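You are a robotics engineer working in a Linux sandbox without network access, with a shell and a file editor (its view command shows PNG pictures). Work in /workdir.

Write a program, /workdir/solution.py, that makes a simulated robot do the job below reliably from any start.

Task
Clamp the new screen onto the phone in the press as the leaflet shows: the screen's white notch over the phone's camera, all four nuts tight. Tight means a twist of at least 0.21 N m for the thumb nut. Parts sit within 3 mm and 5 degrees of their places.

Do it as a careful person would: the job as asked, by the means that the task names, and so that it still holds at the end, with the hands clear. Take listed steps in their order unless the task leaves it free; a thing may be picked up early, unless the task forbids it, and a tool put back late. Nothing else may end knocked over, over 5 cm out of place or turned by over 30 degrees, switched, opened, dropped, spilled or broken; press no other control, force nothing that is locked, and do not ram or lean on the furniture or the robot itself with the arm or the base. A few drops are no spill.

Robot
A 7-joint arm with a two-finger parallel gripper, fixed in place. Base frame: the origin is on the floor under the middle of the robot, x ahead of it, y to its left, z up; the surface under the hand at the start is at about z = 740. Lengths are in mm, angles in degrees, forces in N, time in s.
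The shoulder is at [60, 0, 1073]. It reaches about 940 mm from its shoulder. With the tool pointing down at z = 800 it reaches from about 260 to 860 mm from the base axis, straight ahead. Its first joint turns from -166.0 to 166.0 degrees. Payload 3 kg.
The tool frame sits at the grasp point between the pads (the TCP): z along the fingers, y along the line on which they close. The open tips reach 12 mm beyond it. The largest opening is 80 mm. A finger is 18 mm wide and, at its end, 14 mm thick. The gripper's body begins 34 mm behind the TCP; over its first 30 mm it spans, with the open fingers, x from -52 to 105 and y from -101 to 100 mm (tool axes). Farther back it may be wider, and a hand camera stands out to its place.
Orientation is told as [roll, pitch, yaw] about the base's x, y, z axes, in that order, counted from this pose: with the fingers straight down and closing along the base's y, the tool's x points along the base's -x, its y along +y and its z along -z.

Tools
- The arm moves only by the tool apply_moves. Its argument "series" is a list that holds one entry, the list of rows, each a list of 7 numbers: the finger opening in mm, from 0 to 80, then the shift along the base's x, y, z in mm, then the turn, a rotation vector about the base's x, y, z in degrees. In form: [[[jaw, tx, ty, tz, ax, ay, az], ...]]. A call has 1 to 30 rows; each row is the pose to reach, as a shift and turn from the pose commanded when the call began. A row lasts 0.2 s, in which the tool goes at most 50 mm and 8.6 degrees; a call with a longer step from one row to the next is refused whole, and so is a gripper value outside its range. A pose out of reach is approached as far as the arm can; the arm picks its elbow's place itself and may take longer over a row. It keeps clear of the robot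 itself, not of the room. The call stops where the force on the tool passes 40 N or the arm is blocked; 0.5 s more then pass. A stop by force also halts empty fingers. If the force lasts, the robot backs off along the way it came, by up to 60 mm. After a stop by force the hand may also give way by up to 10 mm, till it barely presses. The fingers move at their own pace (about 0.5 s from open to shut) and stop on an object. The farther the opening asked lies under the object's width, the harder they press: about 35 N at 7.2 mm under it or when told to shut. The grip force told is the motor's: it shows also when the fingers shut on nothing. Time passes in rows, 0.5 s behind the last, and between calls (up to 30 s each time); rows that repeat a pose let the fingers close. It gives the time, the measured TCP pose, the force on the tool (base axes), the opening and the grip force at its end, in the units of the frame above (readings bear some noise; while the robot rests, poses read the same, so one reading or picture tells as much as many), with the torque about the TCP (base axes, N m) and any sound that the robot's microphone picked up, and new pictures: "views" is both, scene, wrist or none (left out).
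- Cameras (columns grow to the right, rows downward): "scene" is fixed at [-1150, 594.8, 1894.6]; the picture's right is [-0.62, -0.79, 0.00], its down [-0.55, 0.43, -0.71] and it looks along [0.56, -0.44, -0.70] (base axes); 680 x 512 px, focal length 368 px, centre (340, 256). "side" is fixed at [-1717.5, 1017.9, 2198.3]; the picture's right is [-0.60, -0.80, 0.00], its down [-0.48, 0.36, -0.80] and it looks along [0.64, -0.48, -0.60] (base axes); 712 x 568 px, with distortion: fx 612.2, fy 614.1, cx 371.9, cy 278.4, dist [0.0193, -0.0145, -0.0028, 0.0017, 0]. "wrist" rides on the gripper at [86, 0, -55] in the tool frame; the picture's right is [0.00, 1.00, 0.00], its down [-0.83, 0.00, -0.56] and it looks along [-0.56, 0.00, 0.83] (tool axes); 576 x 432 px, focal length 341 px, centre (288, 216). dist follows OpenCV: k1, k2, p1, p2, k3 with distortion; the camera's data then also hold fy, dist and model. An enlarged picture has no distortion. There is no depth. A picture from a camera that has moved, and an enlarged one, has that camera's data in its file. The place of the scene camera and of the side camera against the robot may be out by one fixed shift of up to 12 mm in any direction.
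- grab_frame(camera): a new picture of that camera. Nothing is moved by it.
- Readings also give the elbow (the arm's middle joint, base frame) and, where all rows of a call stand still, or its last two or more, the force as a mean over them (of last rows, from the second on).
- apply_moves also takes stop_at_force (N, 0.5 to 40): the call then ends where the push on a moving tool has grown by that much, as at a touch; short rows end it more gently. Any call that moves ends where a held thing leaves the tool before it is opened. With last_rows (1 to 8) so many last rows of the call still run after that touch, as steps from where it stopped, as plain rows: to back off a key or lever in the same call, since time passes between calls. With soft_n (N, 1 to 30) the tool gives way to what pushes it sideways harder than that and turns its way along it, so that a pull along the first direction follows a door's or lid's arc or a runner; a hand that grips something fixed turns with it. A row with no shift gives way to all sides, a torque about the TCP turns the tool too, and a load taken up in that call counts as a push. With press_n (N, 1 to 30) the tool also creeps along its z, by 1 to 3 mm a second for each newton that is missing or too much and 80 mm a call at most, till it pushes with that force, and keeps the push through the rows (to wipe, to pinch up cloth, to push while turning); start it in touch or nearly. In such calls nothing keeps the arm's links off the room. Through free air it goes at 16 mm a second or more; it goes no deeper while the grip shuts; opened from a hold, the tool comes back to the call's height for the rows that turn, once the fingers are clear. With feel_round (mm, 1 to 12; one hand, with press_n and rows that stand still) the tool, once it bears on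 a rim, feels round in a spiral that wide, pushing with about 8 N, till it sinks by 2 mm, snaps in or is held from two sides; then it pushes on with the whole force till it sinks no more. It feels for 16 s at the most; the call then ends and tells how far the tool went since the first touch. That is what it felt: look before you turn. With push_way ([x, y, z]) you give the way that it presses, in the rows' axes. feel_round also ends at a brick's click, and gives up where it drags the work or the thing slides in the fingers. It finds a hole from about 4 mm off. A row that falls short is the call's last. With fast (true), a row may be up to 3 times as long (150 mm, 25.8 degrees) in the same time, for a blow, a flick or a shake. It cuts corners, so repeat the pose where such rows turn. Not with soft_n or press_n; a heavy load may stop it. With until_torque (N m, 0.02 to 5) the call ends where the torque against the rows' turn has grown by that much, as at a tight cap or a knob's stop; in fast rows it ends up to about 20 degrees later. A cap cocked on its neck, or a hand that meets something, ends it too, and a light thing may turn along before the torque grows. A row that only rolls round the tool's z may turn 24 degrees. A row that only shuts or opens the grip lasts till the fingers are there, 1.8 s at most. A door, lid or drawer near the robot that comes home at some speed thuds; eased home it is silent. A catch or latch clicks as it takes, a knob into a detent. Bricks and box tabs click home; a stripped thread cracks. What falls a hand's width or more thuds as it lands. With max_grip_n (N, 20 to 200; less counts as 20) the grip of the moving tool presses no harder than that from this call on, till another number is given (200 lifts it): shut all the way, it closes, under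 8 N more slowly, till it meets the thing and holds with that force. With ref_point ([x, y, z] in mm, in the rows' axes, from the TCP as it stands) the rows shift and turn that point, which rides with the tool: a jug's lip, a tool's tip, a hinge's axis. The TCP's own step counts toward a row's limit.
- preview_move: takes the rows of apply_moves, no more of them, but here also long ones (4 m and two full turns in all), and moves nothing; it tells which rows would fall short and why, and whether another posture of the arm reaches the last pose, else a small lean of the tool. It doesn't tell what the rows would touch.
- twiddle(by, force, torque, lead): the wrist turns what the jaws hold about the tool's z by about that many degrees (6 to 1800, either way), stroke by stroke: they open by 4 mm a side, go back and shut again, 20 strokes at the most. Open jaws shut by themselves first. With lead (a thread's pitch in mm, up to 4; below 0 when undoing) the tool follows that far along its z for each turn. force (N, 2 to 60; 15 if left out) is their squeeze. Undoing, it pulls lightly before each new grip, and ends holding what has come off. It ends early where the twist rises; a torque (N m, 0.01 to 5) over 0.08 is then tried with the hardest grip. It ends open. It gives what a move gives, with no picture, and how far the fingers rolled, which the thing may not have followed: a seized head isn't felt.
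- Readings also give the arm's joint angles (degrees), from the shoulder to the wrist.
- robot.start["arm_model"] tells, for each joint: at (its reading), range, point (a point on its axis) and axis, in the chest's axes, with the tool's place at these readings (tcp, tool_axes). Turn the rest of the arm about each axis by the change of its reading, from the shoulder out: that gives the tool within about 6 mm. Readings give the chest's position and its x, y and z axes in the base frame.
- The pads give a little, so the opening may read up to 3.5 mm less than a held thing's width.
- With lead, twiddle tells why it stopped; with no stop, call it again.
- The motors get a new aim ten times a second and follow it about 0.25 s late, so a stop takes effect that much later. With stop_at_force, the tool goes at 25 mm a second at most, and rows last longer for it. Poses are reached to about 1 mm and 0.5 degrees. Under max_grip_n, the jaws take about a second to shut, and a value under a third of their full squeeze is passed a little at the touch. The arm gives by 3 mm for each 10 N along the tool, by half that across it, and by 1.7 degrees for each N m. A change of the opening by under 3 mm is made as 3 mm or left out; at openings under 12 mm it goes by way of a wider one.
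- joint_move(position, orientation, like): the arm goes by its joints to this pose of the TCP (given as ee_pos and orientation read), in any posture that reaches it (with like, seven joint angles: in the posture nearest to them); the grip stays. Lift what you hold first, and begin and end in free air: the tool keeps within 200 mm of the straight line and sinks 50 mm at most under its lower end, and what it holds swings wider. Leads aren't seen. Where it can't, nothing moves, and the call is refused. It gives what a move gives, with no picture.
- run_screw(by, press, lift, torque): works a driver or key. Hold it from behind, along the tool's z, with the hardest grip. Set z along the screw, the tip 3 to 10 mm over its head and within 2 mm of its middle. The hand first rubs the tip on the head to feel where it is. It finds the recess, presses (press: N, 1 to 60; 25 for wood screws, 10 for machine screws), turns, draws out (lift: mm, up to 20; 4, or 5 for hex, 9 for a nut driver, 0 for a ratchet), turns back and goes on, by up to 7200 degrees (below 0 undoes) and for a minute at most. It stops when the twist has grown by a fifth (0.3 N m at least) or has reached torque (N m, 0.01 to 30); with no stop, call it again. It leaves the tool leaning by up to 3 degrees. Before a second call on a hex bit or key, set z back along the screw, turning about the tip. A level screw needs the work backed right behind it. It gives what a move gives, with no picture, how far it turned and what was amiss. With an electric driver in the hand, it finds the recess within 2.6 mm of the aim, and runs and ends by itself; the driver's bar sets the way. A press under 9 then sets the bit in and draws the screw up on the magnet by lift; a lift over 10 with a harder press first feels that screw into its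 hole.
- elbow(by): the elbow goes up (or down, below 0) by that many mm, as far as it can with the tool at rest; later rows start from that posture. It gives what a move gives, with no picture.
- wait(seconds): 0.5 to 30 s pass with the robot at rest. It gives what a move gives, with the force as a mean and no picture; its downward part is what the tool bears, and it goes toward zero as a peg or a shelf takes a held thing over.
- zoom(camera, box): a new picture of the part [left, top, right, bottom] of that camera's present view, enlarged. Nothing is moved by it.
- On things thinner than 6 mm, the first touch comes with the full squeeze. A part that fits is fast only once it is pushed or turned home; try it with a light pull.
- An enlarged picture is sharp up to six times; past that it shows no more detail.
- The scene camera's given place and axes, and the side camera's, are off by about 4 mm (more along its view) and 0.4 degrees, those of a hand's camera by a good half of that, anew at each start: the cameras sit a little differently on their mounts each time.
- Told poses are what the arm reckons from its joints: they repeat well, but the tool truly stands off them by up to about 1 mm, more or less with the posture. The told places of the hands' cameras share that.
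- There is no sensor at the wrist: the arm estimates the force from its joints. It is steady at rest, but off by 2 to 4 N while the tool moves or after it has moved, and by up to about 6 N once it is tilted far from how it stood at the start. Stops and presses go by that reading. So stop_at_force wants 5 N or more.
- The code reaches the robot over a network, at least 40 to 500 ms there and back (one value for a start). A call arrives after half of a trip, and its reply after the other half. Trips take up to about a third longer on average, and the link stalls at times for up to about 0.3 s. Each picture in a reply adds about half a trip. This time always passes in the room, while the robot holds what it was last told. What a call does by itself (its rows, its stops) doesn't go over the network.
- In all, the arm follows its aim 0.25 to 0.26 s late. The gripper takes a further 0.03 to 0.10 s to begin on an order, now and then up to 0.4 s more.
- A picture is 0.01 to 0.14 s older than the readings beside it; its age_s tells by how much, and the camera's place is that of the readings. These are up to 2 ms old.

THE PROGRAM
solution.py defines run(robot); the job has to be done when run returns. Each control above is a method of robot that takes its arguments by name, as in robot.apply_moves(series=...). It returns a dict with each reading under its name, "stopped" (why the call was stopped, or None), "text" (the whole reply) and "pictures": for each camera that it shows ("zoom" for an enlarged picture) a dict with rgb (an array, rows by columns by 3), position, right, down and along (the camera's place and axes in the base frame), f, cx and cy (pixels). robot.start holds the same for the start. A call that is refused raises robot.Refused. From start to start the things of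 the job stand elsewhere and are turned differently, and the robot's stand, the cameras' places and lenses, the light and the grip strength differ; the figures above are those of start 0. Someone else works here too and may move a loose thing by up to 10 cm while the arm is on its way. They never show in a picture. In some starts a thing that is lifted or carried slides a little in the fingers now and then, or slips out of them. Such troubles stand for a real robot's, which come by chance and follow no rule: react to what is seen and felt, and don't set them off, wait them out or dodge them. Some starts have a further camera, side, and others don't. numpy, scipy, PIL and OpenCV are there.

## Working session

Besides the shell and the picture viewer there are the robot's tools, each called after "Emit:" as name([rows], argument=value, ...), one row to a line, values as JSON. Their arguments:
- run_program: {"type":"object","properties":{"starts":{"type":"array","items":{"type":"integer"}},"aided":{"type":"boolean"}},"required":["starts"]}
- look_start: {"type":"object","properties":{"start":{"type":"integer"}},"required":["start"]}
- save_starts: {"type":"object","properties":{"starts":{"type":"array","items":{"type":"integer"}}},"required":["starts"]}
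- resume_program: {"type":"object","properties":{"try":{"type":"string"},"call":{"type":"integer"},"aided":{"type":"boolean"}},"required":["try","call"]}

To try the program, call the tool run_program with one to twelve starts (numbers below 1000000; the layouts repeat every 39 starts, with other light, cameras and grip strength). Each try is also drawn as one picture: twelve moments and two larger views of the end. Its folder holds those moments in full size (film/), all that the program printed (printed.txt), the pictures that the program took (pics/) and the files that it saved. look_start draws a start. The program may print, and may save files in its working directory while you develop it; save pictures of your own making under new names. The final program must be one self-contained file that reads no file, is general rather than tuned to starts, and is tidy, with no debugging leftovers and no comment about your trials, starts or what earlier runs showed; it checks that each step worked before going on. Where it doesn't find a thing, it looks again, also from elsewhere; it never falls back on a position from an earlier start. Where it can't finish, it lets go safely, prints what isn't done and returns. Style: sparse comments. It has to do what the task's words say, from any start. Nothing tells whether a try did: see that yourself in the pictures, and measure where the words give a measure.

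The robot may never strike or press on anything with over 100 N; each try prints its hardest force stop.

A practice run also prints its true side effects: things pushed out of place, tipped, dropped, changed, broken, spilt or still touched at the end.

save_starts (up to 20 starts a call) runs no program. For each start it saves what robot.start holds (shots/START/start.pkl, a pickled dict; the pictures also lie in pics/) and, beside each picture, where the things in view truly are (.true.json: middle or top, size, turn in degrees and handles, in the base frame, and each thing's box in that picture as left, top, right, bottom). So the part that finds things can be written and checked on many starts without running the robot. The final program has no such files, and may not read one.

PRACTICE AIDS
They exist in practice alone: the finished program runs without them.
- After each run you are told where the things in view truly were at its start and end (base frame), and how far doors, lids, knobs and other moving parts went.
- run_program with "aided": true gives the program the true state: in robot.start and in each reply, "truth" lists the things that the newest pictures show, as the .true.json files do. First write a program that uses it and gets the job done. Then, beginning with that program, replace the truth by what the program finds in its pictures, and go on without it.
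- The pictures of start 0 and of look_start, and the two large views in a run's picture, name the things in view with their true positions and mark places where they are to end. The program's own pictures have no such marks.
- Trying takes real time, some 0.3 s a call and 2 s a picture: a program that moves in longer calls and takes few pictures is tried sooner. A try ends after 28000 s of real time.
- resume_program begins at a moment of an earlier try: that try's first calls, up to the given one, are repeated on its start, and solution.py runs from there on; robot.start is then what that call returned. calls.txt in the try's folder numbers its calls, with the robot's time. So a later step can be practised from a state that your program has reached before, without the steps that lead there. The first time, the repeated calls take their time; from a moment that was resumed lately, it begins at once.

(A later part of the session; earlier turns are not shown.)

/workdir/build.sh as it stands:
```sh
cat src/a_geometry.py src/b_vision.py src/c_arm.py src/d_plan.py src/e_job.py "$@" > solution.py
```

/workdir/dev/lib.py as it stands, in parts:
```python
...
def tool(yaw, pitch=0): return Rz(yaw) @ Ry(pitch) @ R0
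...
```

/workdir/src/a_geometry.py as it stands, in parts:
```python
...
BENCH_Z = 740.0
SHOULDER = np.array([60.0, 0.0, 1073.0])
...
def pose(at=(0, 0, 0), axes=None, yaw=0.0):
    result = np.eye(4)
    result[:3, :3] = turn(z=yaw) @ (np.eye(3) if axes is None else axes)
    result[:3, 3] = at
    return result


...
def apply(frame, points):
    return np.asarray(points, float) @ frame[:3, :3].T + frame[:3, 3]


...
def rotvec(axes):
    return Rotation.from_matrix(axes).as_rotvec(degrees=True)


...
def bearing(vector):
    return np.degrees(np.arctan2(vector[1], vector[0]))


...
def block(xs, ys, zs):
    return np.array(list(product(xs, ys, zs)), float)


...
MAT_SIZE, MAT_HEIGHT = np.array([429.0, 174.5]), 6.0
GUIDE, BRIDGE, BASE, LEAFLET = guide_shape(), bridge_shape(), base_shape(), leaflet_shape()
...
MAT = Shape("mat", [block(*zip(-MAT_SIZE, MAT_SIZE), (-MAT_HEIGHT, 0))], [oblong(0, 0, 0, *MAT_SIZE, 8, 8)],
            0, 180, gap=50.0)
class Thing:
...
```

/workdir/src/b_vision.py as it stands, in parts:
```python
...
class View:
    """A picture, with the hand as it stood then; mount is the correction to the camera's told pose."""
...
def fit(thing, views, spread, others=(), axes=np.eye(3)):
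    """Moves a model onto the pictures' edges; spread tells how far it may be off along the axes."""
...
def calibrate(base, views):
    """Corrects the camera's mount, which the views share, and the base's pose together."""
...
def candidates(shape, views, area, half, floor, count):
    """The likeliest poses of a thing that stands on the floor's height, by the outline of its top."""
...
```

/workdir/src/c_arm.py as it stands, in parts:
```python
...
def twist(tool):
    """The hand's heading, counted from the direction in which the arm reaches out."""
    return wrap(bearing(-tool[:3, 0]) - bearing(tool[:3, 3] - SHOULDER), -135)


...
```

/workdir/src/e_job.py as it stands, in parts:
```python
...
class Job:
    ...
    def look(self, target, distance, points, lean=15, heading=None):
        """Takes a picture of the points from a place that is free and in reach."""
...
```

View /workdir/runs/008_start3/film.png

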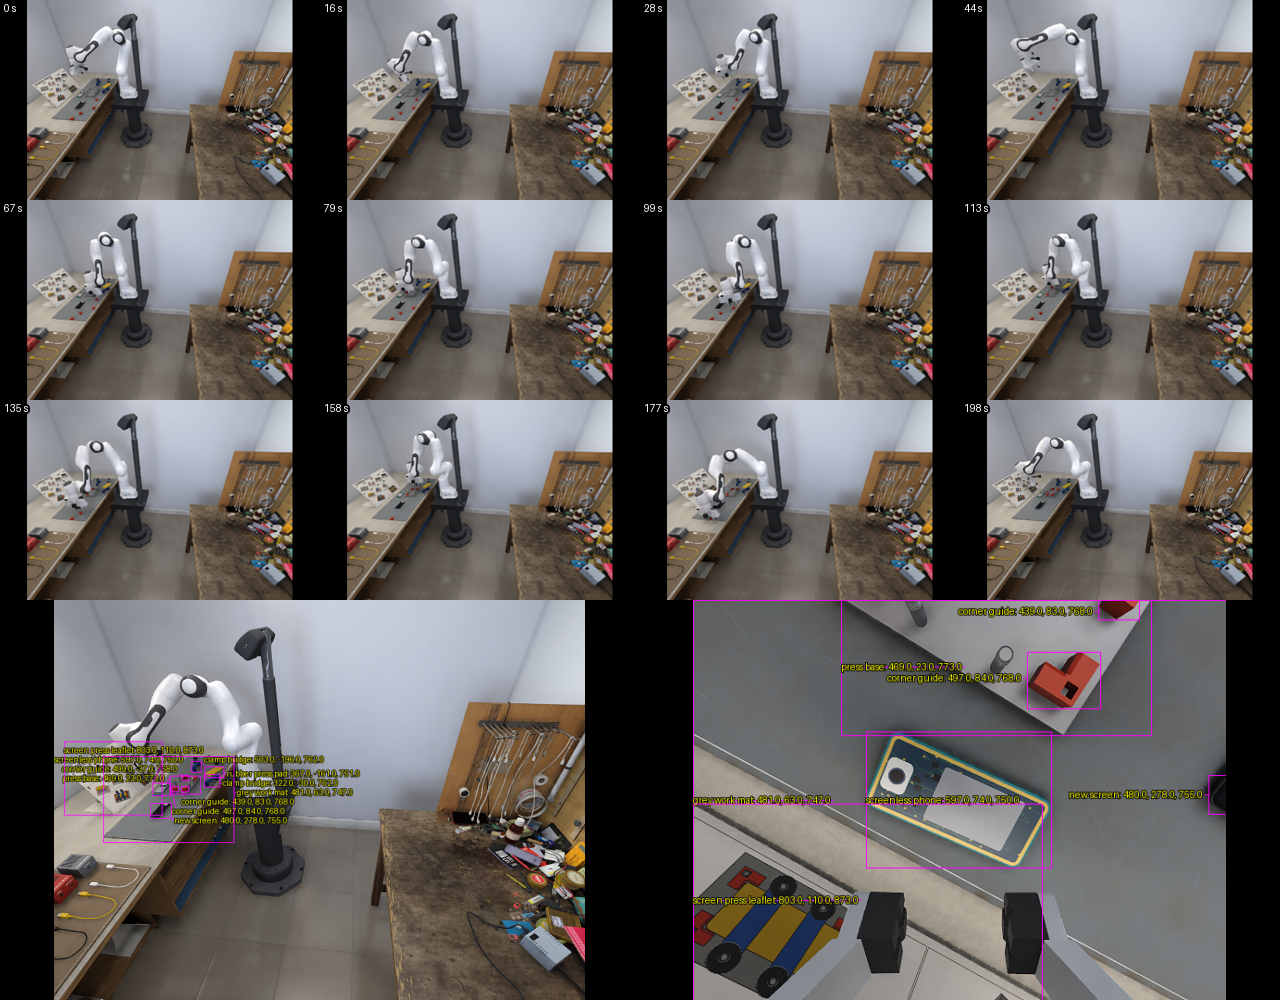

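```bash
cd /workdir; head -24 runs/008_start3/printed.txt | cut -c1-330; ls runs/008_start3/pics | tail -12; tail -12 runs/008_start3/calls.txt | cut -c1-250
```

```text
True [2.11 0.11 0.98] [ 0.17 -0.21 -0.13] [469.12  22.08 747.1 ]
corner guide [(np.float64(0.97), [310.0, 310.0, 757.0]), (np.float64(0.96), [441.0, 484.0, 757.0]), (np.float64(0.95), [351.0, 159.0, 758.0]), (np.float64(0.89), [406.0, 403.0, 757.0]), (np.float64(0.63), [428.0, 485.0, 757.0]), (np.float64(0.61), [406.0, 390.0, 757.0]), (np.float64(0.59), [316.0, 298.0, 757.0])]
phone [(np.float64(0.96), [597.0, 74.0, 753.0]), (np.float64(0.69), [595.0, 91.0, 752.0]), (np.float64(0.56), [480.0, 269.0, 754.0]), (np.float64(0.5), [593.0, 110.0, 752.0])]
screen [(np.float64(0.99), [480.0, 278.0, 757.0]), (np.float64(0.79), [595.0, 82.0, 758.0]), (np.float64(0.73), [595.0, 69.0, 758.0]), (np.float64(0.49), [367.0, -161.0, 758.0])]
press pad [(np.float64(1.0), [367.0, -161.0, 753.0]), (np.float64(0.36), [408.0, -142.0, 753.0]), (np.float64(0.35), [344.0, -158.0, 753.0]), (np.float64(0.24), [382.0, -209.0, 752.0])]
clamp bridge [(np.float64(0.92), [322.0, -30.0, 763.0]), (np.float64(0.91), [503.0, -197.0, 763.0]), (np.float64(0.57), [316.0, -44.0, 762.0]), (np.float64(0.35), [486.0, -239.0, 762.0]), (np.float64(0.25), [481.0, -160.0, 763.0])]
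thumb nut [(np.float64(0.95), [390.0, -261.0, 755.0]), (np.float64(0.93), [415.0, -338.0, 756.0]), (np.float64(0.93), [550.0, -272.0, 755.0]), (np.float64(0.92), [576.0, -324.0, 755.0]), (np.float64(0.5), [600.0, 28.0, 752.0]), (np.float64(0.49), [511.0, -237.0, 753.0]), (np.float64(0.45), [629.0, 472.0, 754.0])]
  look: match 0.96 at [349.98 158.11 759.02] moved [-0.53 -0.49  1.48] [ 0.23 -0.63 -0.52]
corner guide pitch 0.0 42 44.51122837198375 79.1602589625245
  hover: match 0.96 at [349.96 157.95 757.81] moved [-0.02 -0.16 -1.22] [-0.32  0.05 -0.01]
  down: t=74.9 off [-0.06  0.2   0.1 ] [-0.01  0.17  0.01] F [-1.7, 0.5, 0.7] w 42.0 0.1 None
  gripped: t=76.2 off [-0.16  0.2  -0.  ] [-0.01  0.17  0.01] F [-1.6, 0.6, 0.6] w 25.5 23.5 None
  held: match 0.95 at [495.89  82.9  791.84] moved [-0.89 -0.08  0.06] [-0.   -0.06 -0.03]
  base: match 0.91 at [468.57  22.6  774.09] moved [-0.55  0.52 -0.02] [-0.06  0.06  0.11]
  seated: t=87.5 off [ 0.25 -0.45  9.58] [0.12 0.22 0.11] F [-1.1, 1.4, 0.7] w 25.6 23.0 stopped in row 1: the force on the tool changed by as much as was asked; the commanded pose now lies on the row's line, as far along as the tool got
  check: match 0.94 at [496.36  83.15 769.82] moved [ 0.1  -0.47  0.83] [ 0.08 -0.17 -0.34]
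  look: match 0.97 at [309.69 309.56 758.13] moved [-0.54 -0.7   1.08] [-0.46 -0.17 -0.23]
corner guide pitch 0.0 42 64.56507401213827 96.59212752008949
  hover: match 0.98 at [309.95 309.45 757.59] moved [ 0.26 -0.12 -0.53] [-0.19 -0.14  0.03]
  down: t=107.2 off [-0.68  0.45 -0.5 ] [-0.31  0.2   0.34] F [0.1, 0.8, 2.0] w 41.6 0.2 None
  gripped: t=108.4 off [-0.58  0.45 -0.4 ] [-0.26  0.11  0.34] F [-0.2, 0.7, 2.4] w 25.6 23.1 None
  held: match 0.89 at [497.97 -37.85 792.22] moved [-0.82 -0.32  0.01] [-0.13 -0.14  0.13]
  base: match 0.85 at [469.13  22.62 773.99] moved [ 0.56  0.02 -0.1 ] [ 0.02 -0.   -0.15]
  seated: t=120.8 off [-0.03 -0.33  0.92] [ 0.31 -0.2   0.09] F [-0.5, -2.3, 6.0] w 25.6 22.9 None
167_zoom.json
167_zoom.png
173_zoom.json
173_zoom.png
186_zoom.json
186_zoom.png
187_zoom.json
187_zoom.png
196_zoom.json
196_zoom.png
202_zoom.json
202_zoom.png
163 186.3 s apply_moves
164 187.2 s apply_moves
165 188.1 s apply_moves
166 189.3 s apply_moves
167 190.4 s apply_moves
168 191.7 s apply_moves
169 191.8 s zoom
170 195.0 s apply_moves
171 195.9 s apply_moves
172 196.7 s apply_moves
173 197.6 s apply_moves
174 197.8 s zoom
```

```bash
cd /workdir; cat > dev/h2.py <<'E'


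import pickle
np.set_printoptions(precision=2, suppress=True)
def run(robot):
    job = Job(robot); arm = job.arm; log = []
    T = robot.start['truth']
    def keep(tag, v):
        log.append((tag, dict(v.__dict__, tones={})))
        print(tag, arm.reply['t'], arm.reply['joint angles'], round(twist(arm.tool)), arm.reply['stopped'])
        return v
    pictures = robot.start["pictures"]
    views = [View(pictures[name], arm.tool, arm.width) for name in ("scene", "wrist")]
    mat = candidates(MAT, views, pose((*arm.tool[:2, 3], 0)), (480, 480), BENCH_Z + MAT_HEIGHT, 3)[0]
    if mat.pose[:3, 1] @ (mat.middle - SHOULDER) < 0:
        mat.pose = mat.pose @ pose(yaw=180)
    job.mat = mat
    job.leaflet = Thing(LEAFLET, mat.pose @ pose((0, 190, -MAT_HEIGHT)))
    out = bearing(mat.pose[:3, 1])
    keep('leaf', job.look(apply(mat.pose, (0, 260, 90)), 500, None, 35, out))
    views = [keep('survey', job.look(apply(mat.pose, (x, 0, 0)), 480, apply(mat.pose, block((x-160,x+160),(-230,230),(0,))), 10, out)) for x in (330,110,-110,-330)]
    c = [fit(x, views, (3,3,1,.2,.2,2)) for x in candidates(BASE, views, mat.pose, (300,200), 746, 4)]
    print('base',[round(x.match,2) for x in c])
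    job.base = max(c, key=lambda x:x.match)
    az = bearing(job.base.middle - SHOULDER)
    views = [keep('cal', job.look(job.base.middle, d, job.base.corners, lean, az + h)) for h, lean, d in ((-60,10,300),(-30,38,230),(30,12,230),(75,38,300),(120,15,280))]
    print(calibrate(job.base, views), arm.mount[:3,3], rotvec(arm.mount[:3,:3]), job.base.pose[:3,3])
    for t in T:
        if t['tilt'] > 2 and 'leaf' not in t['name']:
            p = np.array(t['centre'])
            keep('tilted', job.look(p, 220, p + block((-70, 70), (-70, 70), (0,))))
    pickle.dump((log, T, mat.pose), open('survey.pkl', 'wb'))
E
sh build.sh dev/h2.py; python3 -c "import solution"
```

```text
(no output)
```

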